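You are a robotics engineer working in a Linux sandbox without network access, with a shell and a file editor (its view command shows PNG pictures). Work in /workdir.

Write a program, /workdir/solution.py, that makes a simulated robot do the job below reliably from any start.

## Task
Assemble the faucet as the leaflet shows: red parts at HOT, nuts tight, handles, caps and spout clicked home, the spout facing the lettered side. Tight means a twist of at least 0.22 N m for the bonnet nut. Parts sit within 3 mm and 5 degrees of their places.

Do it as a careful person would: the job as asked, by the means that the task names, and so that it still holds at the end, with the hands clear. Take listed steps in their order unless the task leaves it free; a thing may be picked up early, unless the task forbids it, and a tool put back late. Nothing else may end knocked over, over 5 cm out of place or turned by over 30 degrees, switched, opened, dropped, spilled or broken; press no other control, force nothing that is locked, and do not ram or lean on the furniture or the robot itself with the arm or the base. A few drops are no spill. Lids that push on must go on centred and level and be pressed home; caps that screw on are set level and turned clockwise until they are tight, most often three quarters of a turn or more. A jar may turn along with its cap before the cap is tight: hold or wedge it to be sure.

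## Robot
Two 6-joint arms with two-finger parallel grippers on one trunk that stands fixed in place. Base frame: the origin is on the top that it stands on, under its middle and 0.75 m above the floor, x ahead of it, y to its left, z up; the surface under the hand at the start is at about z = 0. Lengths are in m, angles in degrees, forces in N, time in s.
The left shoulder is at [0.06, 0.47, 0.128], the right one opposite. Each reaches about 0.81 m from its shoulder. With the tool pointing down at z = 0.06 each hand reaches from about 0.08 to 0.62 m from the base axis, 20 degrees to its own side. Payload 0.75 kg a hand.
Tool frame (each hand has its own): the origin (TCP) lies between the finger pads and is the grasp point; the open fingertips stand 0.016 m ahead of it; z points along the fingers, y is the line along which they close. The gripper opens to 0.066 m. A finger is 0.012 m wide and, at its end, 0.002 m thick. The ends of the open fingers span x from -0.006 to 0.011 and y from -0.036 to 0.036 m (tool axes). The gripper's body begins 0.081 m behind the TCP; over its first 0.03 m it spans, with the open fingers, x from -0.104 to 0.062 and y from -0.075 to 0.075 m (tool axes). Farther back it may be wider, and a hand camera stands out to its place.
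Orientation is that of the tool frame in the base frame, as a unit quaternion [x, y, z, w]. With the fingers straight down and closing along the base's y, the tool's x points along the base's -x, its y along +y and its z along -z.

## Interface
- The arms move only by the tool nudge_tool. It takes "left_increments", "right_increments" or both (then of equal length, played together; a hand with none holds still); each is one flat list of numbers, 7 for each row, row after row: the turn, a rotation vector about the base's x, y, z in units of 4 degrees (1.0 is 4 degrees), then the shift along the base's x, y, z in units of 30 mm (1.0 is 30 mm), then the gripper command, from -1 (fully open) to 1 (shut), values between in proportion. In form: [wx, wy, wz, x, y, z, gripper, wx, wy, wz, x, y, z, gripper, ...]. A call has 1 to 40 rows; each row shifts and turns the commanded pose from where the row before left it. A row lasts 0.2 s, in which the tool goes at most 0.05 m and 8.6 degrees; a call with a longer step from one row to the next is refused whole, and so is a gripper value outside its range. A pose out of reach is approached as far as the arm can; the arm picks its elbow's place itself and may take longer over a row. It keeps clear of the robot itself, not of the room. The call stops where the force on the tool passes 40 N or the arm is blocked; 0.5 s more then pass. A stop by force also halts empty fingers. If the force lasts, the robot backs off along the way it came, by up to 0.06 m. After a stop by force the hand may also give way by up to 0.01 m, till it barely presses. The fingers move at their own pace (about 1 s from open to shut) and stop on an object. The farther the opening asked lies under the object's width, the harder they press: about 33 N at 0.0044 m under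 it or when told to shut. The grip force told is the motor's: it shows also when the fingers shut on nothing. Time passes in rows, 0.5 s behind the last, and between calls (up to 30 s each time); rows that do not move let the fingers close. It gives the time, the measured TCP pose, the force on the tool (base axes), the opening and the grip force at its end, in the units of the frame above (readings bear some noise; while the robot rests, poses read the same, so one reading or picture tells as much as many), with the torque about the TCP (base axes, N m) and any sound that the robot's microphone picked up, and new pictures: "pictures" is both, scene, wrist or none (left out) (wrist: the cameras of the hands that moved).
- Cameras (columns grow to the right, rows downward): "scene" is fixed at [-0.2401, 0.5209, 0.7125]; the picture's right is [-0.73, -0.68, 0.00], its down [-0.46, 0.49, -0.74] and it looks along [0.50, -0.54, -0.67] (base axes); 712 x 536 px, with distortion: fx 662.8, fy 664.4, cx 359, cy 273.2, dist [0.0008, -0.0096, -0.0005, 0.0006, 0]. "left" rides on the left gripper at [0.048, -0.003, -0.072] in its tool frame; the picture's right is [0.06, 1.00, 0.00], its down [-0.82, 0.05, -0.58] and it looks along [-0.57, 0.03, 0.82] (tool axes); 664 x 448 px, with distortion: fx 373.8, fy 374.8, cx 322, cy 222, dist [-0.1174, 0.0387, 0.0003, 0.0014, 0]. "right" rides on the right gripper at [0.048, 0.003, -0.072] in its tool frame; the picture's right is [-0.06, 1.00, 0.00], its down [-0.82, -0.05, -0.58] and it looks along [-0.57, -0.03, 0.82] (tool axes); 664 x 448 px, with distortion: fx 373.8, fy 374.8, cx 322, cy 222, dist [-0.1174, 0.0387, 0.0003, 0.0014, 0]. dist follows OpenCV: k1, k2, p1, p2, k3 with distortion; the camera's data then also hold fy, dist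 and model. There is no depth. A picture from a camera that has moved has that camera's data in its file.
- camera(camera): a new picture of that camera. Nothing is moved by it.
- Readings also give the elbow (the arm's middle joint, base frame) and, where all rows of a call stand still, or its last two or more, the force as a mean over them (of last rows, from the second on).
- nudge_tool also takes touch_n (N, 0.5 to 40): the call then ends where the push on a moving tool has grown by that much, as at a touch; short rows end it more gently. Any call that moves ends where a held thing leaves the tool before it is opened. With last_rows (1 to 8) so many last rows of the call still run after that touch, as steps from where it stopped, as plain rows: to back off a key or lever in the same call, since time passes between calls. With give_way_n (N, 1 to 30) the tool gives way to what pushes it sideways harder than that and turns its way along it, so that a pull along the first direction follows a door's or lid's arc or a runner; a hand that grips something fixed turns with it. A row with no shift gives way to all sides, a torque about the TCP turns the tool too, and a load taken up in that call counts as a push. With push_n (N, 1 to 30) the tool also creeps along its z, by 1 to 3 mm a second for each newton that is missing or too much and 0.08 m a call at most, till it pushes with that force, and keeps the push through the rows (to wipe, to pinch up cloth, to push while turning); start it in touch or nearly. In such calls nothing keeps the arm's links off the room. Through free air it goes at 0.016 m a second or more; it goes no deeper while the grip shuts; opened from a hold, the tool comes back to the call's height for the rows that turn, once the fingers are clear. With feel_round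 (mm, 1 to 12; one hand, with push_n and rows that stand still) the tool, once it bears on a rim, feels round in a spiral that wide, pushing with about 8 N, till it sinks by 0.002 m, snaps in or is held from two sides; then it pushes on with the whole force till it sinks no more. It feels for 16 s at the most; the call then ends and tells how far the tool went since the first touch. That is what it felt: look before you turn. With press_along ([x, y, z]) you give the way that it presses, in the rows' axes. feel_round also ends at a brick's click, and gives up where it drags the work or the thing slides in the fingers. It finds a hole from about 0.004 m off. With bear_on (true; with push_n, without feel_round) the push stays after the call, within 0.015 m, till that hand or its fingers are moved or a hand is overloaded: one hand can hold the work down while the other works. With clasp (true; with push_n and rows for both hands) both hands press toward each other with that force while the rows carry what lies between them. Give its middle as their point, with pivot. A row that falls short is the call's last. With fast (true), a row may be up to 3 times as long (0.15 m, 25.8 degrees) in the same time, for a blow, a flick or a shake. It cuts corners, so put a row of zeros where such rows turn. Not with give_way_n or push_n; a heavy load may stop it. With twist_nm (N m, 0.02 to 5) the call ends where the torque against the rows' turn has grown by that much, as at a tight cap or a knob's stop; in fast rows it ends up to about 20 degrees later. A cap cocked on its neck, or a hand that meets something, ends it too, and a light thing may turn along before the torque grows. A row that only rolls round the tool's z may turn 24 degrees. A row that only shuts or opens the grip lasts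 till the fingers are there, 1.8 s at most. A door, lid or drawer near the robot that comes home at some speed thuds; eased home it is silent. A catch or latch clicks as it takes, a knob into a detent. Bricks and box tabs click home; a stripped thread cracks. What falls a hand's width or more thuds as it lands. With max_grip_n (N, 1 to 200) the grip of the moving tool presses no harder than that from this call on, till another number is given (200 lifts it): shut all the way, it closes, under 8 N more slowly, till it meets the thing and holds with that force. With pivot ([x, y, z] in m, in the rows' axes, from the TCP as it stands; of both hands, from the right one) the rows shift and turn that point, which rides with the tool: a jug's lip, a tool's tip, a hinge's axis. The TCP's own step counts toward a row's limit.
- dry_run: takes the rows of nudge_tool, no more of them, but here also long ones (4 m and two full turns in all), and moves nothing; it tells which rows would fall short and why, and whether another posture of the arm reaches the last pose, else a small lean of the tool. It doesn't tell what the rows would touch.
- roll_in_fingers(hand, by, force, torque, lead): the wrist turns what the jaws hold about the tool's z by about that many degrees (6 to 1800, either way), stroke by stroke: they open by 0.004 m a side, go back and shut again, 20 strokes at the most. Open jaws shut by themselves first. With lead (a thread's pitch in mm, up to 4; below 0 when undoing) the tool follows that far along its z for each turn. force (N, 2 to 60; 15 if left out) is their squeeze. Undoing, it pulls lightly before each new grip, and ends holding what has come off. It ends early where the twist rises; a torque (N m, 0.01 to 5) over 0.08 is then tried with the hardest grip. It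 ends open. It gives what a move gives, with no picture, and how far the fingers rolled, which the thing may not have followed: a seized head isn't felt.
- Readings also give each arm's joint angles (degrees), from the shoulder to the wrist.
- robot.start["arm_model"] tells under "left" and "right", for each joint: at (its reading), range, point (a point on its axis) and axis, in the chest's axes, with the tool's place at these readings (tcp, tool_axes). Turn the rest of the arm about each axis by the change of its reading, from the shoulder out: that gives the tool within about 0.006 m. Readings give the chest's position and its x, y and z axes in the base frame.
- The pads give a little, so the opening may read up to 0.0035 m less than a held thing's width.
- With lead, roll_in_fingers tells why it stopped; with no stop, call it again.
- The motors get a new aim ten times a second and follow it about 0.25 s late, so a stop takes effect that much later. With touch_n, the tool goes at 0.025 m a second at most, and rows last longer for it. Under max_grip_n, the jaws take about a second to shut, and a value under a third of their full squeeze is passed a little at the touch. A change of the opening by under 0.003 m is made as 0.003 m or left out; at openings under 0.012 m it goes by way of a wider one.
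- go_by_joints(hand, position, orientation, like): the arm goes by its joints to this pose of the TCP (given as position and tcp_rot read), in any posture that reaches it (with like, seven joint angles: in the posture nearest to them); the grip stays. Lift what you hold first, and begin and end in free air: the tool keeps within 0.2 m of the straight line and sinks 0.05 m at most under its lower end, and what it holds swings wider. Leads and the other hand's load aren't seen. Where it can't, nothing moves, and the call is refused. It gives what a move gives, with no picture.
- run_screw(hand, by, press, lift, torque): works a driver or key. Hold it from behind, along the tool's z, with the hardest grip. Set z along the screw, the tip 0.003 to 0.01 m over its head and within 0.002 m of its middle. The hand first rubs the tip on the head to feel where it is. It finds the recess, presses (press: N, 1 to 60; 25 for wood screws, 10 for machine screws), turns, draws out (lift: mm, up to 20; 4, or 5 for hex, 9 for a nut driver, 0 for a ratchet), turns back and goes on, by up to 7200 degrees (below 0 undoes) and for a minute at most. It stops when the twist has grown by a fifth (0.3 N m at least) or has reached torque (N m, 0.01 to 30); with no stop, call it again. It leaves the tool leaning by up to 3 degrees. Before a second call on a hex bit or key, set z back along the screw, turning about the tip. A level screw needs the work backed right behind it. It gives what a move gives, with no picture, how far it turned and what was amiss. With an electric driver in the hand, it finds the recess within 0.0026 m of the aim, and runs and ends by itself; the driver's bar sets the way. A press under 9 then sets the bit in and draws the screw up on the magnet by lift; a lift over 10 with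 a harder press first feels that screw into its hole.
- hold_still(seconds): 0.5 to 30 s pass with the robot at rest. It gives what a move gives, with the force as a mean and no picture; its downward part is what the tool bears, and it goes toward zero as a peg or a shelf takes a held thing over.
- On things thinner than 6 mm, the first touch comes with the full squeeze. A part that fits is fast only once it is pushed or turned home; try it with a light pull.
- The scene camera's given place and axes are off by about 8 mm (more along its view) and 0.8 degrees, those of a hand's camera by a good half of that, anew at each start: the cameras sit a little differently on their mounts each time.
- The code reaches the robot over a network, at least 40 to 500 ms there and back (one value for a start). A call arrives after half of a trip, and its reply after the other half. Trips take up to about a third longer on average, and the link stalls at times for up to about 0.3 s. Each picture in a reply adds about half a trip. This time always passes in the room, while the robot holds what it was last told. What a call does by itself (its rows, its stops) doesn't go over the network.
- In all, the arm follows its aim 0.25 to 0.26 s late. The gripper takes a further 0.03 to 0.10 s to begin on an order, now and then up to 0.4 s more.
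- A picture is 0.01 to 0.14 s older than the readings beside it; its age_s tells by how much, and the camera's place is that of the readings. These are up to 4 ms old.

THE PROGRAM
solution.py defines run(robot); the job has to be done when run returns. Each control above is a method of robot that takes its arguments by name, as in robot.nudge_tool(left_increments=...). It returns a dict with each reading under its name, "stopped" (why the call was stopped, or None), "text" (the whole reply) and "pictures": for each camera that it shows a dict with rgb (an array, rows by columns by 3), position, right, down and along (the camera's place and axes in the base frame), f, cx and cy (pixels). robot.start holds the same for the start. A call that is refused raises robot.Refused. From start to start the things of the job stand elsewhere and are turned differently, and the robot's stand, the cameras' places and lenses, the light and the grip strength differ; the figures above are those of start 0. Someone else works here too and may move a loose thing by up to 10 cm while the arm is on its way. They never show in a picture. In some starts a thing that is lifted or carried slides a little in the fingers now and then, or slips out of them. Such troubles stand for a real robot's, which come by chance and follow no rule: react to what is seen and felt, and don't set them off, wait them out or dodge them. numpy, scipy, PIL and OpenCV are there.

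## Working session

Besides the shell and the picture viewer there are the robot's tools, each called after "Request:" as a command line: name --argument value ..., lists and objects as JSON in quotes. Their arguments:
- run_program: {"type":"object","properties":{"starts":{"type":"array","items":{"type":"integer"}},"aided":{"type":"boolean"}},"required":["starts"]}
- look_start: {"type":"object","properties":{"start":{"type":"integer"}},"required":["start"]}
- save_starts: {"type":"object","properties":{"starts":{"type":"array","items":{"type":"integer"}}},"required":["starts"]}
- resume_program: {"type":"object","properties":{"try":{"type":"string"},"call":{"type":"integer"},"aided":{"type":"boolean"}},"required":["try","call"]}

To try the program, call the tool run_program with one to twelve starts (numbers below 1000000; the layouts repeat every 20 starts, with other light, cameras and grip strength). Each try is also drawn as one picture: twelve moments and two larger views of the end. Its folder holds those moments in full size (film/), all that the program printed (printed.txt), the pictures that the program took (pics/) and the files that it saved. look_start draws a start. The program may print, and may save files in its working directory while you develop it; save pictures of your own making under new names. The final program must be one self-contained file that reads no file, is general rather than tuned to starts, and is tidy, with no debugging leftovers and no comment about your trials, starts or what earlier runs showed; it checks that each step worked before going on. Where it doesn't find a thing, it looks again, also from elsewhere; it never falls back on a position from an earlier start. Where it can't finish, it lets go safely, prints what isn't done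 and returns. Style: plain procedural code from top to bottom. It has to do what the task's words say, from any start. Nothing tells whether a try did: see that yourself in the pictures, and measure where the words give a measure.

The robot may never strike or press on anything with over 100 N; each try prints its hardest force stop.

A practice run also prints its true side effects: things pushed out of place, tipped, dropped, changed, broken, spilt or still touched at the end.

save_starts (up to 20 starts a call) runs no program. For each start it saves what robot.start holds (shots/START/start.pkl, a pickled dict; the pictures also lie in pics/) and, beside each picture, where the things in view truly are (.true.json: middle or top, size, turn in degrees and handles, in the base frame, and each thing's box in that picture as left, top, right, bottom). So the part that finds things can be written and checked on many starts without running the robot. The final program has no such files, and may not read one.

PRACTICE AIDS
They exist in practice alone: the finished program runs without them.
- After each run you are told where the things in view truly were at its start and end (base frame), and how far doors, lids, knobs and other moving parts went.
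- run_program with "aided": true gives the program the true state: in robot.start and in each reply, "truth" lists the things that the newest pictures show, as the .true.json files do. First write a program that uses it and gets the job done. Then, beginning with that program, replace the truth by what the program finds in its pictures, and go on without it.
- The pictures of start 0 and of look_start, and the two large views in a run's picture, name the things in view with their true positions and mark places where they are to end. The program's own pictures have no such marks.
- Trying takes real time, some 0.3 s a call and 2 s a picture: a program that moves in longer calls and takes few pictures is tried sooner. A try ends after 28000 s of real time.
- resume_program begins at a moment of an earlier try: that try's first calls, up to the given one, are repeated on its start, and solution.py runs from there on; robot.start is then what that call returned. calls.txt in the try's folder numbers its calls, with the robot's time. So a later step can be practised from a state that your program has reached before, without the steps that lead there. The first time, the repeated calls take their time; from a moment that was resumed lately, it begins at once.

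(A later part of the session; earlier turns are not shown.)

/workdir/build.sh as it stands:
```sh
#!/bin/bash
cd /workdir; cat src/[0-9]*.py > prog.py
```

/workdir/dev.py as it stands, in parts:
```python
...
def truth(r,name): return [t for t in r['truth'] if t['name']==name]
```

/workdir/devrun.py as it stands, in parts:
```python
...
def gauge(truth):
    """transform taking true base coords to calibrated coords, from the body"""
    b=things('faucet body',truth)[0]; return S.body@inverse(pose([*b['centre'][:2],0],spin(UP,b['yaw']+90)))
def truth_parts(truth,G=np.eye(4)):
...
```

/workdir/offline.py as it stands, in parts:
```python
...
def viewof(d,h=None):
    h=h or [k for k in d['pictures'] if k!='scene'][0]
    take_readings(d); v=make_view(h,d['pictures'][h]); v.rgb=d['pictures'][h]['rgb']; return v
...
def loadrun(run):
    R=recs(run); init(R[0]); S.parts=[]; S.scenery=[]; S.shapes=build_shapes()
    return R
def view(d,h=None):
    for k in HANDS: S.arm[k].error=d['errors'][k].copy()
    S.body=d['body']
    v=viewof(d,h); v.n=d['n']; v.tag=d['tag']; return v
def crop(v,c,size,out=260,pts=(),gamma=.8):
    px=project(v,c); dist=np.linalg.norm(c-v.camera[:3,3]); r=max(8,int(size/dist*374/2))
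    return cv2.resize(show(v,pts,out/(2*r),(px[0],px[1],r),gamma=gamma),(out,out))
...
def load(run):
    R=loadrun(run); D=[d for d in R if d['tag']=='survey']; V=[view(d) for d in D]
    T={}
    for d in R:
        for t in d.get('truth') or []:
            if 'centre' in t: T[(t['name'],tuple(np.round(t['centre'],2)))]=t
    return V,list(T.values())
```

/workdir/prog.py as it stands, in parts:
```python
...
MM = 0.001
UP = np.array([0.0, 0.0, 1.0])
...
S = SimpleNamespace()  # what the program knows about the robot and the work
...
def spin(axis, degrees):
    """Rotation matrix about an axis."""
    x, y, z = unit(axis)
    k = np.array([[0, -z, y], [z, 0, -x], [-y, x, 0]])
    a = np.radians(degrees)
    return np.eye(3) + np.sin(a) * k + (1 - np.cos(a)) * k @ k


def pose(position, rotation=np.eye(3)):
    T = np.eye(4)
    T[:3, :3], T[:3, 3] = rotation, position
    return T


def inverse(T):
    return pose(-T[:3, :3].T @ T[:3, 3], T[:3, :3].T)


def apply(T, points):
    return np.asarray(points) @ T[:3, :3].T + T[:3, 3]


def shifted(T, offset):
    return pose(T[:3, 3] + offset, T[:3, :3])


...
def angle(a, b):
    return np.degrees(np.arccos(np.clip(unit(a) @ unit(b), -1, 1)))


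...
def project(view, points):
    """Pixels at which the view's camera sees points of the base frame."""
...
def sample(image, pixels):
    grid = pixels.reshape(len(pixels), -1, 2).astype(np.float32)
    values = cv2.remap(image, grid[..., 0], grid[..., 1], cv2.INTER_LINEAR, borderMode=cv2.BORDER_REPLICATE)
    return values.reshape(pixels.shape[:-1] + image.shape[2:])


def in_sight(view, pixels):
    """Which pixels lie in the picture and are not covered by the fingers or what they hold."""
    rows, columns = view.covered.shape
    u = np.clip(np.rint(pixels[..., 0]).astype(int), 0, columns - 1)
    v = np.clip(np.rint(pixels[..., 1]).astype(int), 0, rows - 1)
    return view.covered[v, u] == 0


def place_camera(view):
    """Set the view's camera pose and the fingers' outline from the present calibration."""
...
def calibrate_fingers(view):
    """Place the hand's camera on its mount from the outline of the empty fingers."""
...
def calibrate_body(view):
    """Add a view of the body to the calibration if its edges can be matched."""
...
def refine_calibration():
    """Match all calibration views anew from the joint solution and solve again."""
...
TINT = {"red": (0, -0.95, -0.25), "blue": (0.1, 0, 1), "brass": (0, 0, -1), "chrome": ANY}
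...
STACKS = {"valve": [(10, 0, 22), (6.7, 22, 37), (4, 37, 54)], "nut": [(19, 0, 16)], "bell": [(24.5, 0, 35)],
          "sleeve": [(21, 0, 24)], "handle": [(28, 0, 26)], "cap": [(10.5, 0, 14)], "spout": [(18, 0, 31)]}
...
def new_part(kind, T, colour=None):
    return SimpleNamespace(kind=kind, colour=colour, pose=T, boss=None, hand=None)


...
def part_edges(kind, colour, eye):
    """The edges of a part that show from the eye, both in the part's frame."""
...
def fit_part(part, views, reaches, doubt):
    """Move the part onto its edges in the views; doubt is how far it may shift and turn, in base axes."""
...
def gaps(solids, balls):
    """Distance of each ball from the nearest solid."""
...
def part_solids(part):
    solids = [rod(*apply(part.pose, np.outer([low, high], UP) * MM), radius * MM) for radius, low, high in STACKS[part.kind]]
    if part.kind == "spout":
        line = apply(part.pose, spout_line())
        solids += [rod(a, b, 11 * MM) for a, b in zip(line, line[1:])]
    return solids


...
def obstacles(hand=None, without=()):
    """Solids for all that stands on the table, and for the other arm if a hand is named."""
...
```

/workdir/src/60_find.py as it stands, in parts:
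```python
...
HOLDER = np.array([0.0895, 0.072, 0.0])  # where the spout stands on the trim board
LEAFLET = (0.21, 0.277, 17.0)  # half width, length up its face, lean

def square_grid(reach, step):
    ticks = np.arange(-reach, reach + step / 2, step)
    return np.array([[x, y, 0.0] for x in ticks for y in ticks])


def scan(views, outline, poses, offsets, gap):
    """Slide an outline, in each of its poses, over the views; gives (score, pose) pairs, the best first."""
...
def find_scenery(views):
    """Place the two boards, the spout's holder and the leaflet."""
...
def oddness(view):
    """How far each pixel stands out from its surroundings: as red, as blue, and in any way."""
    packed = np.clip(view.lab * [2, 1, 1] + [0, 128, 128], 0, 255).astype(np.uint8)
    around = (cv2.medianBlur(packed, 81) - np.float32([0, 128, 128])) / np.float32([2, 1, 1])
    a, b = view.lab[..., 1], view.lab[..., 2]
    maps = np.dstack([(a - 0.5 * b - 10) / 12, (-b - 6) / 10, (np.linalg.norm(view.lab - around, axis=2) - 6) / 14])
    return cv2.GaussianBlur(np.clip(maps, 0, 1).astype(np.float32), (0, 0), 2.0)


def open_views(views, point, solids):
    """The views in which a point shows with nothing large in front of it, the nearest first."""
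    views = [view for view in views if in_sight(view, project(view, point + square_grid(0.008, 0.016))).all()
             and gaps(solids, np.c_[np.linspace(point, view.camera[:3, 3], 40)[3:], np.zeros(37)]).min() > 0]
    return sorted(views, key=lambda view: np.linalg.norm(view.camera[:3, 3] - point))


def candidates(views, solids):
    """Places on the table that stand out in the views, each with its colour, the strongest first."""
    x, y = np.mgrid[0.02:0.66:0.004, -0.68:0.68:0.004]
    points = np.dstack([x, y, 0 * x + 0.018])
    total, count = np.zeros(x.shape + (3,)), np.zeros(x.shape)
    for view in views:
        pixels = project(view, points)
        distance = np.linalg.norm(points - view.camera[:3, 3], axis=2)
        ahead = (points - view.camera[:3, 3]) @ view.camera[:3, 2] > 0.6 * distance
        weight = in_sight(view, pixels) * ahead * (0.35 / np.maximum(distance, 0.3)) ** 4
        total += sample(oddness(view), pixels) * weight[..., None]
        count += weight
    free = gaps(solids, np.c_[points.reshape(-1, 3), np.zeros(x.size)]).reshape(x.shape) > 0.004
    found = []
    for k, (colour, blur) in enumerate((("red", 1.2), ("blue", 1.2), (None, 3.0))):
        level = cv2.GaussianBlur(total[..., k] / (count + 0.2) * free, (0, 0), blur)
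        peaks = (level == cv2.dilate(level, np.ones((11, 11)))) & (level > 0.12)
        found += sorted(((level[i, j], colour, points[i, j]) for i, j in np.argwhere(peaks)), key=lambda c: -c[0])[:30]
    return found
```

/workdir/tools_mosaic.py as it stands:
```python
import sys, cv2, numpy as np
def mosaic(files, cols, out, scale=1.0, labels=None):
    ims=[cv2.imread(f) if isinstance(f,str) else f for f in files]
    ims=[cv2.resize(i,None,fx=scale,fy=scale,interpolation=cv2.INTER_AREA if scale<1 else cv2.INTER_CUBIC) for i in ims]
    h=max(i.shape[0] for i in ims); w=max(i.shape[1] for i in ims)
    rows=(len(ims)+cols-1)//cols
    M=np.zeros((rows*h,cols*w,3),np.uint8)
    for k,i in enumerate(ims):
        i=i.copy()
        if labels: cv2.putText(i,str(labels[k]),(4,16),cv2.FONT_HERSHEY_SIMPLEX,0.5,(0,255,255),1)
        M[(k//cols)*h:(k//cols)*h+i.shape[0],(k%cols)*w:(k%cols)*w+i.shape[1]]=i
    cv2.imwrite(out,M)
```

```bash
cd /workdir; python3 - <<'EOF'
s=open('src/60_find.py').read()
s=s.replace("(a - 0.5 * b - 10) / 12","(a - 0.5 * np.abs(b) - 10) / 12")
s=s.replace('''    free = gaps(solids, np.c_[points.reshape(-1, 3), np.zeros(x.size)]).reshape(x.shape) > 0.004
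''','''    free = gaps(solids, np.c_[points.reshape(-1, 3), np.zeros(x.size)]).reshape(x.shape) > 0.004
    free &= np.hypot(x - S.arm["left"].points[1, 0], np.abs(y) - S.arm["left"].points[1, 1]) < 0.68
''')
s+='''

def lowest(kind, T):
    """Height of the lowest point of a part."""
    return min(apply(T @ piece.pose, [[r * c, r * s, z] for r, z in piece.rz for c, s in COMPASS])[:, 2].min()
               for piece in S.shapes[kind])


def attitudes(kind, upright):
    """The ways in which a part may rest: upright, or else leaning, lying and upside down."""
    if kind == "spout":
        return [spin(UP, yaw) @ spin([1, 0, 0], roll) for yaw in range(0, 360, 15) for roll in ((0,) if upright else (88, -88))]
    rolls = [spin(UP, yaw) for yaw in (range(0, 90, 15 if upright else 30) if kind == "handle" else [0])]
    tilts = [(0, 1)] if upright else [(20, 8), (40, 12), (90, 18), (160, 8), (180, 1)]
    return [spin(UP, yaw) @ spin([0, 1, 0], tilt) @ roll
            for tilt, count in tilts for yaw in np.arange(count) * 360 / count for roll in rolls]


def middle(part):
    return apply(part.pose, MIDDLE[part.kind] * MM * UP)


def try_part(kind, colour, point, views, upright):
    """The best fit of this kind of part near a point: its score and the part."""
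    poses = []
    for R in attitudes(kind, upright):
        T = pose(point - R[:, 2] * MIDDLE[kind] * MM, R)
        poses.append(shifted(T, (0.005 - lowest(kind, T)) * UP))
    best = (0.0, None)
    ranked = scan(views[:3], lambda eye: part_edges(kind, colour, eye)[::2], poses, square_grid(0.021 if colour is None else 0.015, 0.003), 2)
    for rough, T in ranked[:2 if upright else 4]:
        part = new_part(kind, T, colour)
        score = fit_part(part, views[:5], (6, 4, 3, 3, 2), [0.01, 0.01, 0.004, 0.25, 0.25, 0.25])
        part.rough = rough
        best = max(best, (score, part), key=lambda fit: fit[0])
    return best
'''
s=s.replace("LEAFLET = (",'''MIDDLE = {"valve": 18, "nut": 8, "bell": 17, "sleeve": 12, "handle": 13, "cap": 6, "spout": 26}  # mm up each part's axis
COMPASS = [(np.cos(a), np.sin(a)) for a in np.arange(16) * np.pi / 8]
LEAFLET = (''',1)
open('src/60_find.py','w').write(s)
EOF
./build.sh
cat > tmp/t.py <<'EOF'
from offline import *
import pickle
for s in (1,11):
    V,T=load(f'022_start{s}'); G=gauge(T); S.boards,S.holder,S.scenery=pickle.load(open(f'tmp/scen{s}.pkl','rb'))
    sol=obstacles(); C=candidates(V,sol); TP=truth_parts(T,G); t0=time.time()
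    for lv,col,pt in C:
        vs=open_views(V,pt,sol)
        if not vs: continue
        d,p=min(((np.linalg.norm((pt-p.centre)[:2]),p) for p in TP),key=lambda x:x[0])
        line=f"{lv:.2f} {str(col):4} {(pt[:2]*100).round()} nv{len(vs)} "+(f"{p.kind}/{p.truth['tilt']}" if d<0.03 else '-').ljust(11)
        for k in (('valve','cap') if col else ('nut','bell','sleeve','handle')):
            sc,q=try_part(k,col,pt,vs,True)
            line+=f" {k[0]} {q.rough:.2f}/{sc:.2f}"
        print(line)
    print(time.time()-t0)
EOF
python3 - < tmp/t.py
```

```text
0.80 red  [46. 31.] nv4 valve/0     v 0.52/0.60 c 0.64/0.62
0.72 red  [ 24. -38.] nv5 cap/0       v 0.42/0.32 c 0.90/0.80
0.85 blue [42.  7.] nv8 valve/90    v 0.40/0.34 c 0.72/0.47
0.80 blue [ 28. -28.] nv8 cap/0       v 0.51/0.39 c 0.91/0.94
0.78 None [32. 29.] nv5 nut/0       n 0.81/0.71 b 0.46/0.22 s 0.63/0.24 h 0.29/0.27
0.77 None [36. 20.] nv6 nut/0       n 0.80/0.79 b 0.48/0.21 s 0.62/0.30 h 0.31/0.23
0.69 None [66. 31.] nv3 -           n 0.20/0.18 b 0.43/0.33 s 0.39/0.32 h 0.38/0.31
0.66 None [46. 31.] nv4 valve/0     n 0.21/0.20 b 0.29/0.17 s 0.31/0.22 h 0.37/0.28
0.66 None [56. 42.] nv2 -           n 0.20/0.18 b 0.46/0.40 s 0.46/0.36 h 0.41/0.38
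0.65 None [66. 37.] nv2 -           n 0.24/0.25 b 0.46/0.50 s 0.40/0.44 h 0.37/0.49
0.64 None [58. 38.] nv4 -           n 0.20/0.24 b 0.42/0.39 s 0.46/0.33 h 0.39/0.38
0.64 None [ 23. -45.] nv2 sleeve/0    n 0.26/0.27 b 0.52/0.50 s 0.66/0.76 h 0.32/0.30
0.62 None [27. 14.] nv8 bell/0      n 0.32/0.24 b 0.77/0.66 s 0.49/0.35 h 0.35/0.25
0.62 None [ 33. -44.] nv4 handle/0    n 0.21/0.15 b 0.32/0.24 s 0.33/0.26 h 0.49/0.57
0.61 None [48. 22.] nv7 bell/0      n 0.23/0.17 b 0.63/0.69 s 0.44/0.27 h 0.29/0.25
0.61 None [ 50. -30.] nv7 -           n 0.33/0.12 b 0.31/0.19 s 0.33/0.17 h 0.31/0.24
0.61 None [42.  7.] nv8 valve/90    n 0.18/0.16 b 0.29/0.19 s 0.31/0.22 h 0.36/0.27
0.58 None [ 36. -30.] nv6 handle/0    n 0.19/0.23 b 0.29/0.23 s 0.30/0.26 h 0.48/0.53
0.53 None [ 23. -38.] nv5 cap/0       n 0.22/0.17 b 0.22/0.15 s 0.23/0.23 h 0.31/0.28
0.48 None [ 35. -23.] nv7 -           n 0.14/0.10 b 0.29/0.23 s 0.28/0.18 h 0.23/0.17
0.48 None [66. 19.] nv4 -           n 0.14/0.11 b 0.23/0.20 s 0.26/0.20 h 0.29/0.18
0.45 None [ 47. -26.] nv8 -           n 0.16/0.14 b 0.32/0.24 s 0.32/0.27 h 0.28/0.25
0.43 None [ 28. -28.] nv8 cap/0       n 0.16/0.09 b 0.22/0.11 s 0.20/0.13 h 0.31/0.30
0.42 None [ 55. -42.] nv5 -           n 0.12/0.09 b 0.18/0.14 s 0.19/0.14 h 0.23/0.15
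0.39 None [52.  6.] nv7 -           n 0.12/0.11 b 0.20/0.16 s 0.22/0.24 h 0.20/0.21
0.38 None [52. 15.] nv7 -           n 0.13/0.15 b 0.22/0.21 s 0.26/0.13 h 0.21/0.24
0.38 None [33. 35.] nv3 -           n 0.12/0.11 b 0.23/0.14 s 0.19/0.12 h 0.19/0.16
0.36 None [ 51. -22.] nv7 -           n 0.14/0.09 b 0.20/0.17 s 0.34/0.21 h 0.22/0.18
0.36 None [46. 12.] nv8 -           n 0.11/0.07 b 0.18/0.11 s 0.13/0.12 h 0.16/0.10
0.36 None [ 45. -49.] nv5 -           n 0.10/0.07 b 0.16/0.12 s 0.12/0.09 h 0.17/0.11
0.34 None [ 66. -26.] nv2 -           n 0.15/0.17 b 0.35/0.27 s 0.30/0.18 h 0.25/0.24
0.31 None [ 47. -42.] nv5 -           n 0.11/0.07 b 0.13/0.10 s 0.16/0.10 h 0.17/0.15
0.30 None [21. 22.] nv5 -           n 0.10/0.07 b 0.13/0.06 s 0.14/0.07 h 0.13/0.11
14.016186714172363
0.81 red  [33.  4.] nv6 valve/35    v 0.56/0.48 c 0.64/0.63
0.79 red  [ 29. -42.] nv6 cap/0       v 0.45/0.27 c 0.86/0.67
0.86 blue [ 22. -34.] nv6 cap/0       v 0.37/0.22 c 0.82/0.46
0.85 blue [23. 24.] nv5 valve/0     v 0.62/0.67 c 0.57/0.52
0.18 blue [ 40. -38.] nv7 -           v 0.04/0.10 c 0.07/0.16
0.18 blue [ 32. -32.] nv8 -           v 0.05/0.05 c 0.06/0.13
0.18 blue [ 31. -36.] nv6 -           v 0.04/0.05 c 0.03/0.04
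0.17 blue [ 37. -32.] nv9 -           v 0.08/0.05 c 0.08/0.11
0.12 blue [ 45. -30.] nv8 -           v 0.18/0.17 c 0.45/0.40
0.79 None [31. 10.] nv6 nut/0       n 0.90/0.85 b 0.48/0.22 s 0.64/0.28 h 0.32/0.24
0.77 None [34. 24.] nv5 nut/0       n 0.85/0.76 b 0.44/0.20 s 0.62/0.38 h 0.31/0.29
0.71 None [ 20. -53.] nv3 sleeve/14   n 0.32/0.24 b 0.53/0.35 s 0.56/0.51 h 0.37/0.33
0.70 None [33.  4.] nv6 valve/35    n 0.24/0.24 b 0.37/0.32 s 0.34/0.28 h 0.38/0.29
0.67 None [62. 27.] nv4 -           n 0.25/0.23 b 0.48/0.40 s 0.40/0.34 h 0.38/0.38
0.65 None [ 35. -48.] nv5 handle/0    n 0.20/0.20 b 0.28/0.25 s 0.28/0.31 h 0.57/0.47
0.64 None [58. 34.] nv4 -           n 0.20/0.25 b 0.40/0.39 s 0.47/0.39 h 0.41/0.40
0.64 None [56. 38.] nv3 -           n 0.25/0.20 b 0.50/0.44 s 0.56/0.37 h 0.41/0.44
0.63 None [63. 33.] nv3 -           n 0.23/0.27 b 0.51/0.42 s 0.46/0.36 h 0.39/0.37
0.62 None [ 48. -34.] nv8 -           n 0.35/0.16 b 0.31/0.21 s 0.35/0.22 h 0.35/0.29
0.60 None [ 36. -36.] nv6 handle/0    n 0.20/0.19 b 0.26/0.25 s 0.31/0.25 h 0.51/0.47
0.60 None [40.  8.] nv9 bell/0      n 0.31/0.21 b 0.65/0.69 s 0.48/0.33 h 0.33/0.28
0.59 None [24.  7.] nv7 bell/0      n 0.26/0.22 b 0.78/0.67 s 0.51/0.37 h 0.31/0.26
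0.55 None [66. 18.] nv2 -           n 0.14/0.19 b 0.33/0.33 s 0.24/0.25 h 0.26/0.27
0.51 None [ 22. -34.] nv6 cap/0       n 0.18/0.11 b 0.25/0.11 s 0.22/0.13 h 0.28/0.22
0.50 None [45.  7.] nv8 -           n 0.16/0.11 b 0.22/0.16 s 0.21/0.16 h 0.23/0.21
0.49 None [47. 13.] nv6 -           n 0.16/0.10 b 0.21/0.18 s 0.24/0.16 h 0.20/0.15
0.49 None [23. 24.] nv5 valve/0     n 0.17/0.12 b 0.28/0.25 s 0.28/0.28 h 0.29/0.30
0.48 None [ 29. -42.] nv6 cap/0       n 0.25/0.17 b 0.24/0.12 s 0.27/0.14 h 0.31/0.26
0.42 None [ 34. -28.] nv8 -           n 0.14/0.13 b 0.28/0.19 s 0.32/0.20 h 0.25/0.15
0.41 None [50.  0.] nv7 -           n 0.14/0.11 b 0.23/0.22 s 0.25/0.26 h 0.31/0.26
0.41 None [ 45. -52.] nv5 -           n 0.10/0.07 b 0.16/0.14 s 0.13/0.14 h 0.19/0.13
0.40 None [44. 29.] nv4 -           n 0.10/0.10 b 0.18/0.10 s 0.14/0.10 h 0.18/0.12
0.39 None [ 53. -46.] nv5 -           n 0.15/0.07 b 0.15/0.13 s 0.20/0.16 h 0.20/0.16
0.38 None [34. 30.] nv3 -           n 0.14/0.17 b 0.19/0.13 s 0.20/0.18 h 0.23/0.20
0.36 None [ 66. -27.] nv2 -           n 0.13/0.11 b 0.23/0.21 s 0.21/0.17 h 0.23/0.17
0.36 None [ 47. -44.] nv6 -           n 0.18/0.11 b 0.18/0.14 s 0.25/0.11 h 0.18/0.15
0.34 None [20. 16.] nv5 -           n 0.12/0.12 b 0.14/0.06 s 0.15/0.06 h 0.17/0.12
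14.962395906448364
```

```bash
cd /workdir; python3 - <<'EOF'
s=open('src/60_find.py').read()
s=s.replace('''    return sorted(views, key=lambda view: np.linalg.norm(view.camera[:3, 3] - point))
''','''    views.sort(key=lambda view: np.linalg.norm(view.camera[:3, 3] - point))
    return [view for view in views if view.hand == views[0].hand][:4]
''')
s=s.replace("total += sample(oddness(view), pixels)","view.odd = oddness(view)\n        total += sample(view.odd, pixels)")
s=s.replace('''def try_part(''','''def overlap(view, part):
    """How well the part's outline encloses what stands out there, from 0 to 1."""
    edges = part_edges(part.kind, part.colour, apply(inverse(part.pose), view.camera[:3, 3]))
    if part.colour:
        edges = edges[(edges[:, 9:] == TINT[part.colour]).all(1)]
    hull = [cv2.convexHull(np.clip(project(view, apply(part.pose, edges[:, :3])), -2000, 2000).astype(np.int32))]
    inside = cv2.fillPoly(np.zeros_like(view.covered), hull, 1)
    around = cv2.polylines(inside.copy(), hull, True, 1, 30) - inside
    odd, free = view.odd[..., ("red", "blue", None).index(part.colour)], view.covered == 0
    return (odd * inside)[free].sum() / ((inside + odd * around)[free].sum() + 1)


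def try_part(''')
s=s.replace("        part.rough = rough\n","        part.rough = rough; part.share=score; part.iou=np.mean([overlap(view, part) for view in views]); score*=part.iou**0.5\n")
open('src/60_find.py','w').write(s)
EOF
./build.sh
cat > tmp/t.py <<'EOF'
from offline import *
import pickle
for s in (1,11,16):
    V,T=load(f'022_start{s}'); G=gauge(T); S.boards,S.holder,S.scenery=pickle.load(open(f'tmp/scen{s}.pkl','rb'))
    sol=obstacles(); C=candidates(V,sol); TP=truth_parts(T,G); t0=time.time()
    for lv,col,pt in C:
        vs=open_views(V,pt,sol)
        if not vs: continue
        d,p=min(((np.linalg.norm((pt-p.centre)[:2]),p) for p in TP),key=lambda x:x[0])
        line=f"{lv:.2f} {str(col):4} {(pt[:2]*100).round()} nv{len(vs)} "+(f"{p.kind}/{p.truth['tilt']}" if d<0.03 else '-').ljust(11)
        m=0
        for k in (('valve','cap') if col else ('nut','bell','sleeve','handle')):
            sc,q=try_part(k,col,pt,vs,True); m=max(m,sc)
            line+=f" {k[0]} {q.share:.2f}/{q.iou:.2f}" if q else ''
        if m>0.22 or (d<0.03 and p.colour==col): print(line,f'{m:.2f}')
    print(time.time()-t0)
EOF
python3 - < tmp/t.py
```

```text
0.80 red  [46. 31.] nv3 valve/0     v 0.65/0.65 c 0.61/0.56 0.53
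0.72 red  [ 24. -38.] nv3 cap/0       v 0.35/0.55 c 0.85/0.68 0.70
0.85 blue [42.  7.] nv4 valve/90    v 0.35/0.60 c 0.49/0.58 0.37
0.80 blue [ 28. -28.] nv4 cap/0       v 0.39/0.65 c 0.94/0.72 0.80
0.78 None [32. 29.] nv3 nut/0       n 0.81/0.73 b 0.24/0.66 s 0.43/0.77 h 0.23/0.56 0.69
0.77 None [36. 20.] nv4 nut/0       n 0.83/0.80 b 0.22/0.63 s 0.21/0.79 h 0.24/0.56 0.74
0.66 None [56. 42.] nv2 -           n 0.18/0.33 b 0.40/0.44 s 0.36/0.42 h 0.38/0.41 0.27
0.65 None [66. 37.] nv2 -           n 0.25/0.21 b 0.50/0.30 s 0.44/0.25 h 0.49/0.28 0.28
0.64 None [58. 38.] nv3 -           n 0.25/0.27 b 0.40/0.39 s 0.35/0.34 h 0.38/0.31 0.25
0.64 None [ 23. -45.] nv1 sleeve/0    n 0.37/0.37 b 0.54/0.50 s 0.76/0.41 h 0.31/0.47 0.49
0.62 None [27. 14.] nv4 bell/0      n 0.27/0.38 b 0.71/0.50 s 0.34/0.46 h 0.26/0.45 0.50
0.62 None [ 33. -44.] nv3 handle/0    n 0.17/0.38 b 0.24/0.54 s 0.24/0.50 h 0.58/0.49 0.41
0.61 None [48. 22.] nv4 bell/0      n 0.17/0.33 b 0.68/0.46 s 0.27/0.37 h 0.25/0.38 0.46
0.58 None [ 36. -30.] nv4 handle/0    n 0.22/0.45 b 0.22/0.42 s 0.27/0.28 h 0.56/0.45 0.38
13.885132312774658
0.81 red  [33.  4.] nv4 valve/35    v 0.44/0.74 c 0.63/0.51 0.45
0.79 red  [ 29. -42.] nv4 cap/0       v 0.33/0.62 c 0.82/0.70 0.69
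0.86 blue [ 22. -34.] nv3 cap/0       v 0.34/0.53 c 0.75/0.54 0.55
0.85 blue [23. 24.] nv3 valve/0     v 0.65/0.68 c 0.56/0.64 0.53
0.79 None [31. 10.] nv4 nut/0       n 0.93/0.70 b 0.24/0.58 s 0.25/0.69 h 0.24/0.57 0.78
0.77 None [34. 24.] nv3 nut/0       n 0.89/0.73 b 0.21/0.62 s 0.37/0.72 h 0.22/0.56 0.76
0.71 None [ 20. -53.] nv2 sleeve/14   n 0.32/0.45 b 0.39/0.56 s 0.66/0.52 h 0.29/0.49 0.48
0.67 None [62. 27.] nv4 -           n 0.23/0.33 b 0.40/0.41 s 0.34/0.35 h 0.38/0.34 0.26
0.65 None [ 35. -48.] nv4 handle/0    n 0.17/0.42 b 0.26/0.51 s 0.23/0.47 h 0.53/0.54 0.39
0.64 None [58. 34.] nv3 -           n 0.27/0.28 b 0.46/0.40 s 0.42/0.34 h 0.40/0.31 0.29
0.64 None [56. 38.] nv2 -           n 0.20/0.31 b 0.46/0.44 s 0.36/0.41 h 0.37/0.39 0.31
0.63 None [63. 33.] nv3 -           n 0.27/0.30 b 0.42/0.37 s 0.36/0.36 h 0.37/0.33 0.26
0.60 None [ 36. -36.] nv4 handle/0    n 0.21/0.29 b 0.22/0.44 s 0.27/0.27 h 0.52/0.48 0.36
0.60 None [40.  8.] nv4 bell/0      n 0.25/0.31 b 0.65/0.47 s 0.37/0.37 h 0.29/0.34 0.44
0.59 None [24.  7.] nv4 bell/0      n 0.22/0.34 b 0.70/0.52 s 0.38/0.44 h 0.30/0.37 0.51
11.637433767318726
0.75 red  [32. 13.] nv4 valve/0     v 0.67/0.57 c 0.62/0.50 0.50
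0.74 red  [ 22. -39.] nv4 cap/0       v 0.32/0.59 c 0.69/0.67 0.56
0.83 blue [ 21. -33.] nv4 cap/0       v 0.30/0.68 c 0.67/0.73 0.57
0.76 blue [28. 20.] nv4 valve/0     v 0.73/0.61 c 0.59/0.58 0.57
0.78 None [25. 26.] nv3 nut/0       n 0.83/0.69 b 0.19/0.60 s 0.37/0.68 h 0.22/0.53 0.68
0.78 None [32.  8.] nv4 nut/0       n 0.88/0.64 b 0.19/0.52 s 0.35/0.62 h 0.23/0.48 0.70
0.71 None [58. 27.] nv4 -           n 0.23/0.30 b 0.40/0.40 s 0.34/0.38 h 0.38/0.27 0.25
0.69 None [35. 26.] nv3 bell/0      n 0.35/0.43 b 0.73/0.52 s 0.34/0.47 h 0.28/0.44 0.53
0.68 None [51. 39.] nv2 -           n 0.19/0.34 b 0.39/0.43 s 0.36/0.41 h 0.38/0.37 0.25
0.65 None [59. 34.] nv3 -           n 0.28/0.31 b 0.39/0.36 s 0.33/0.36 h 0.36/0.34 0.23
0.62 None [ 26. -50.] nv2 handle/0    n 0.21/0.38 b 0.30/0.48 s 0.26/0.21 h 0.55/0.51 0.39
0.62 None [54. 33.] nv3 -           n 0.25/0.28 b 0.40/0.38 s 0.40/0.33 h 0.36/0.29 0.24
0.60 None [43.  7.] nv4 bell/12     n 0.19/0.29 b 0.40/0.41 s 0.37/0.35 h 0.30/0.39 0.26
0.52 None [ 28. -35.] nv4 handle/0    n 0.19/0.37 b 0.22/0.41 s 0.30/0.39 h 0.40/0.44 0.26
0.51 None [ 15. -32.] nv3 sleeve/15   n 0.26/0.41 b 0.32/0.47 s 0.45/0.48 h 0.29/0.31 0.31
0.44 None [ 2. -6.] nv1 -           n 0.25/0.43 b 0.32/0.46 s 0.42/0.39 h 0.28/0.39 0.26
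10.979347467422485
```

```bash
cd /workdir; cat >> offline.py <<'EOF'
def recal(run,extra=True):
    R=loadrun(run); seen=set(); V=[]
    for d in R[1:]:
        h=[k for k in d['pictures'] if k!='scene'][0]; v=viewof(d,h); v.n=d['n']
        if d['tag']=='survey': V.append(v); continue
        if h not in seen: calibrate_fingers(v); seen.add(h)
        else: calibrate_body(v)
    refine_calibration()
    if extra:
        ok=[calibrate_body(place_camera(v)) for v in V]; refine_calibration()
    for v in V: place_camera(v)
    T={}
    for d in R:
        for t in d.get('truth') or []:
            if 'centre' in t: T[(t['name'],tuple(np.round(t['centre'],2)))]=t
    return V,list(T.values())
EOF
cat > tmp/t.py <<'EOF'
from offline import *
import pickle
for s in (1,3,4,5,8,11,15,16,19):
  for extra in (False,True):
    V,T=recal(f'022_start{s}',extra); G=gauge(T); TP=truth_parts(T,G)
    S.boards,S.holder,S.scenery=pickle.load(open(f'tmp/scen{s}.pkl','rb')); sol=obstacles()
    line=f'{s} {len(S.calibration)} '; sh=[]
    for p in TP:
        if p.truth['tilt']<3 and p.kind!='spout':
            T0=p.pose; vs=open_views(V,p.centre,sol); sc=fit_part(p,vs,(8,6,4,3,3,2),[0.01, 0.01, 0.004, 0.25, 0.25, 0.25])
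            line+=f"{p.kind[0]}{sc*100:.0f}/{np.linalg.norm(middle(p)-apply(T0,MIDDLE[p.kind]*MM*UP))*1e3:.1f} "; sh.append(sc)
    print(line,np.mean(sh).round(2))
EOF
python3 - < tmp/t.py
```

```text
1 14 v65/4.5 b68/2.9 b71/1.5 s84/1.5 n83/2.2 h58/1.9 c91/1.0 n80/2.2 h58/0.8 c94/1.0  0.75
1 22 v66/3.5 b73/2.7 b72/1.5 s83/1.6 n86/1.0 h57/1.6 c87/0.4 n89/1.0 h57/0.6 c94/0.3  0.76
3 14 b66/1.2 v70/1.4 b66/1.6 s79/1.9 n87/0.5 h53/1.0 n82/1.1 h51/2.3  0.69
3 22 b73/0.9 v78/1.4 b77/0.9 s80/1.2 n89/0.6 h54/0.3 n85/0.4 h53/1.6  0.74
4 14 v64/2.4 b68/2.8 v67/4.5 b71/3.2 n77/2.4 h59/1.5 c84/2.0 n76/3.2 h57/1.8  0.69
4 21 v65/2.1 b70/2.4 v68/3.8 b71/2.7 n79/2.0 h61/1.2 c89/1.7 n76/2.7 h59/1.3  0.71
5 14 v52/6.3 v40/1.1 b55/2.2 s75/1.6 n47/1.5 h62/0.7 c94/0.5 n96/1.3 h59/0.7 c95/0.4  0.67
5 22 v76/0.6 v79/1.2 b67/0.6 s79/2.8 n82/0.4 h62/1.5 c93/1.4 n92/1.1 h59/2.1 c95/1.3  0.79
8 14 v35/4.9 b47/3.6 v43/6.1 b51/4.8 n51/2.1 h53/0.3 c91/3.1 n59/4.6 h60/3.0  0.54
8 22 v61/4.9 b59/3.0 v66/5.9 b69/3.0 n81/1.3 h55/0.8 c90/2.3 n83/3.7 h61/2.6  0.69
11 13 b62/0.9 v66/0.8 b70/1.7 n88/0.8 h52/2.4 c79/3.5 n88/1.0 h53/2.8 c74/3.8  0.7
11 21 b77/1.2 v71/1.8 b75/2.2 n92/1.4 h55/0.6 c89/1.5 n90/2.7 h56/0.8 c87/0.8  0.77
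15 14 v56/1.0 b45/3.1 s85/1.2 n79/1.8 h62/1.8 c88/3.1 n71/2.2 h59/1.9 c77/2.4  0.69
15 22 v68/1.2 b66/1.4 s86/0.6 n92/1.4 h67/0.4 c92/1.5 n89/1.7 h64/0.5 c90/0.6  0.79
16 14 v70/3.6 v71/3.6 b74/4.8 n87/3.3 h41/4.0 n80/4.4 h54/4.5 c63/3.8 c66/4.5  0.67
16 22 v71/3.4 v73/3.4 b75/5.1 n88/2.9 h50/1.5 n84/4.5 h56/2.0 c93/1.5 c81/1.8  0.75
19 14 v71/1.3 b75/1.2 v79/0.9 s66/1.7 n86/1.0 h61/1.3 n89/1.9 h58/1.4 c64/2.0  0.72
19 22 v72/0.5 b74/1.1 v80/0.7 s80/0.6 n86/0.8 h65/0.8 n89/1.4 h61/0.7 c80/0.4  0.76
```

```bash
cd /workdir; python3 - <<'EOF'
s=open('src/60_find.py').read()
i=s.index('def try_part(')
s=s[:i]+'''def try_part(kind, colour, point, views, upright):
    """The best fit of this kind of part near a point."""
    poses, fits = [], []
    for R in attitudes(kind, upright):
        T = pose(point - R[:, 2] * MIDDLE[kind] * MM, R)
        poses.append(shifted(T, (0.005 - lowest(kind, T)) * UP))
    offsets = square_grid(0.015 if colour else 0.021, 0.003)
    for _, T in scan(views[:3], lambda eye: part_edges(kind, colour, eye)[::2], poses, offsets, 2)[:2 if upright else 5]:
        part = new_part(kind, T, colour)
        part.score = fit_part(part, views, (6, 4, 3, 3, 2), [0.01, 0.01, 0.004, 0.25, 0.25, 0.25]) / USUAL[kind]
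        part.score *= np.mean([overlap(view, part) for view in views]) ** 0.5 * (1 if upright else 0.95)
        fits.append(part)
    return max(fits, key=lambda part: part.score)


def taken(point):
    """Whether a known part is at this point."""
    return any(gaps(np.array(part_solids(part)), np.array([[*point, 0.0]]))[0] < 0.006 for part in S.parts)


def missing():
    """Kind and colour of each part whose place is not known."""
    kit = list(KIT)
    for part in S.parts:
        kit.remove((part.kind, part.colour))
    return kit


def find_parts(views):
    """Add the missing parts that show in the views to the known ones."""
    solids, fits = obstacles(without=S.parts), []
    places = [(colour, point, open_views(views, point, solids)) for _, colour, point in candidates(views, solids)]
    if ("spout", None) in missing():
        point = apply(S.holder, 0.035 * UP)
        near = sorted(views, key=lambda view: np.linalg.norm(view.camera[:2, 3] - point[:2]))
        fits.append(try_part("spout", None, point, [view for view in near if in_sight(view, project(view, point))][:4], True))
    for upright, colours, least in ((None, ("red", "blue"), 0.6), (True, (None,), 0.8), (False, (None,), 0.65)):
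        for colour, point, seen in places:
            for kind, own in sorted(set(missing()), key=str):
                if seen and own == colour in colours and not taken(point) and not (kind == "spout" and upright):
                    fits += [try_part(kind, colour, point, seen, way) for way in ((True, False) if colour else (upright,))]
        for part in sorted(fits, key=lambda part: -part.score):
            if part.score > least and (part.kind, part.colour) in missing() and not taken(middle(part)):
                S.parts.append(part)
'''
s=s.replace("COMPASS =",'''USUAL = {"valve": 0.57, "nut": 0.72, "bell": 0.5, "sleeve": 0.5, "handle": 0.41, "cap": 0.7, "spout": 0.35}  # score of a true fit
KIT = ([(kind, colour) for kind in ("valve", "cap") for colour in ("red", "blue")]
       + 2 * [("nut", None), ("bell", None), ("handle", None)] + [("sleeve", None), ("spout", None)])
COMPASS =''',1)
open('src/60_find.py','w').write(s)
EOF
./build.sh
cat > tmp/t.py <<'EOF'
from offline import *
import pickle,sys,os
for s in eval(os.environ['L']):
    V,T=recal(f'022_start{s}'); G=gauge(T); TP=truth_parts(T,G); find_scenery(V); t0=time.time(); find_parts(V); line=f'{s} {time.time()-t0:.0f}s miss={missing()} '
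    for p in sorted(S.parts,key=lambda p:p.kind):
        c=apply(p.pose,[0.0465,0,0.095]) if p.kind=='spout' else apply(p.pose,STACKS[p.kind][-1][2]/2*MM*UP)
        d,q=min(((np.linalg.norm(c-q.centre),q) for q in TP if q.kind==p.kind and q.colour==p.colour),key=lambda x:x[0])
        line+=f"{p.kind[:2]}:{p.score:.2f}/{d*1e3:.0f}/{angle(p.pose[:3,2],UP):.0f}({q.truth['tilt']}) "
    print(line,flush=True)
EOF
export OMP_NUM_THREADS=1 OPENBLAS_NUM_THREADS=1; L="(1,3,4,5,8)" python3 - < tmp/t.py & L="(11,15,16,19)" python3 - < tmp/t.py; wait
```

```text
1 14s miss=[] be:1.02/2/1(0) be:1.00/3/1(0) ca:1.14/0/3(0) ca:1.01/1/6(0) ha:0.98/1/2(0) ha:0.90/2/3(0) nu:1.06/1/2(0) nu:1.04/1/1(0) sl:0.97/4/4(0) sp:0.65/32/1(3) va:1.15/1/93(90) va:0.95/3/2(0) 
11 18s miss=[] be:1.06/1/1(0) be:1.05/3/1(0) ca:1.08/1/9(0) ca:0.91/1/5(0) ha:1.01/1/1(0) ha:0.91/1/2(0) nu:1.06/3/2(0) nu:1.06/1/3(0) sl:0.95/2/11(14) sp:0.75/25/2(3) va:1.18/1/34(35) va:1.02/2/0(0) 
15 13s miss=[] be:0.88/1/1(0) be:0.83/2/15(15) ca:1.08/0/5(0) ca:1.07/1/2(0) ha:1.03/0/2(0) ha:1.02/1/4(0) nu:1.14/1/2(0) nu:1.11/2/2(0) sl:1.30/1/2(0) sp:0.67/28/1(3) va:1.15/1/35(33) va:0.82/1/1(0) 
3 40s miss=[] be:1.05/1/1(0) be:0.99/1/1(0) ca:1.11/4/5(180) ca:1.01/3/9(180) ha:0.95/1/1(0) ha:0.94/1/2(0) nu:1.02/0/1(0) nu:0.97/1/2(0) sl:1.14/1/1(0) sp:0.96/839/88(3) va:1.26/1/93(90) va:1.09/1/1(0) 
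4 50s miss=[] be:1.05/3/0(0) be:0.93/2/1(0) ca:1.17/2/28(30) ca:1.03/3/37(0) ha:0.99/1/1(0) ha:0.94/2/3(0) nu:0.96/2/2(0) nu:0.79/3/2(0) sl:1.02/2/15(17) sp:0.89/841/87(3) va:0.95/4/0(0) va:0.83/2/1(0) 
5 17s miss=[] be:0.95/1/15(15) be:0.80/1/1(0) ca:1.16/1/6(0) ca:1.08/1/5(0) ha:1.09/2/1(0) ha:1.06/2/1(0) nu:1.10/5/16(0) nu:0.99/0/2(0) sl:1.13/3/1(0) sp:0.73/32/2(3) va:1.05/1/1(0) va:0.97/1/1(0) 
16 124s miss=[] be:1.14/5/1(0) be:0.71/427/91(12) ca:1.13/1/4(0) ca:0.98/2/9(0) ha:0.89/2/2(0) ha:0.76/1/6(0) nu:1.01/5/2(0) nu:0.98/3/2(0) sl:0.82/2/16(15) sp:0.81/810/87(3) va:1.00/4/0(0) va:0.92/3/1(0) 
19 14s miss=[] be:1.06/1/0(0) be:0.87/1/16(14) ca:1.12/4/12(180) ca:0.94/1/4(0) ha:1.08/1/3(0) ha:1.07/1/2(0) nu:0.97/1/2(0) nu:0.95/1/1(0) sl:1.16/1/1(0) sp:0.85/23/1(3) va:1.09/1/0(0) va:0.98/1/1(0) 
8 63s miss=[] be:1.03/4/1(0) be:0.98/3/0(0) ca:1.14/1/36(37) ca:1.06/2/8(0) ha:0.88/1/2(0) ha:0.85/1/5(0) nu:1.00/4/2(0) nu:0.91/1/1(0) sl:0.90/2/9(16) sp:0.83/32/2(3) va:1.05/7/1(0) va:0.73/5/2(0) 
```

```bash
cd /workdir; cat > tmp/t.py <<'EOF'
from offline import *
rows=[]
def row(run,sel,size):
    V,T=recal(run); G=gauge(T); TP=truth_parts(T,G); find_scenery(V); sol=obstacles()
    for p in TP:
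        if sel(p):
            vs=open_views(V,p.centre,sol); ims=[crop(v,p.centre,size,200) for v in vs]
            while len(ims)<4: ims.append(ims[0]*0)
            rows.append(np.hstack(ims))
row('022_start3',lambda p:p.kind=='cap',0.05)
row('022_start19',lambda p:p.kind=='cap',0.05)
row('022_start4',lambda p:p.kind=='cap',0.05)
row('022_start16',lambda p:p.kind=='bell',0.12)
cv2.imwrite('tmp/a.png',np.hstack([np.vstack(rows[:4]),np.vstack(rows[4:])]))
R=loadrun('006_start6'); print([(d['n'],d['tag']) for d in R])
EOF
python3 - < tmp/t.py
```

```text
[(0, ''), (3, ''), (5, ''), (7, ''), (9, ''), (11, ''), (13, ''), (15, ''), (17, ''), (19, ''), (21, ''), (23, ''), (25, ''), (27, ''), (29, ''), (32, 'hot valve'), (35, 'hot valve'), (37, 'hot valve'), (39, 'bell cover'), (42, 'bell cover'), (44, 'bell cover'), (46, 'cold valve'), (49, 'cold valve'), (52, 'cold valve'), (55, 'bell cover'), (57, 'bell cover'), (59, 'bell cover'), (61, 'bonnet nut'), (63, 'bonnet nut'), (65, 'bonnet nut'), (67, 'bonnet nut'), (69, 'bonnet nut'), (71, 'bonnet nut'), (74, 'spout sleeve'), (77, 'spout sleeve'), (80, 'spout sleeve'), (82, 'cross handle'), (84, 'cross handle'), (86, 'cross handle'), (89, 'cross handle'), (91, 'cross handle'), (93, 'cross handle'), (95, 'cold index cap'), (97, 'cold index cap'), (99, 'cold index cap'), (101, 'gooseneck spout'), (103, 'gooseneck spout'), (105, 'gooseneck spout'), (107, 'gooseneck spout'), (110, 'gooseneck spout'), (112, 'gooseneck spout')]
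```

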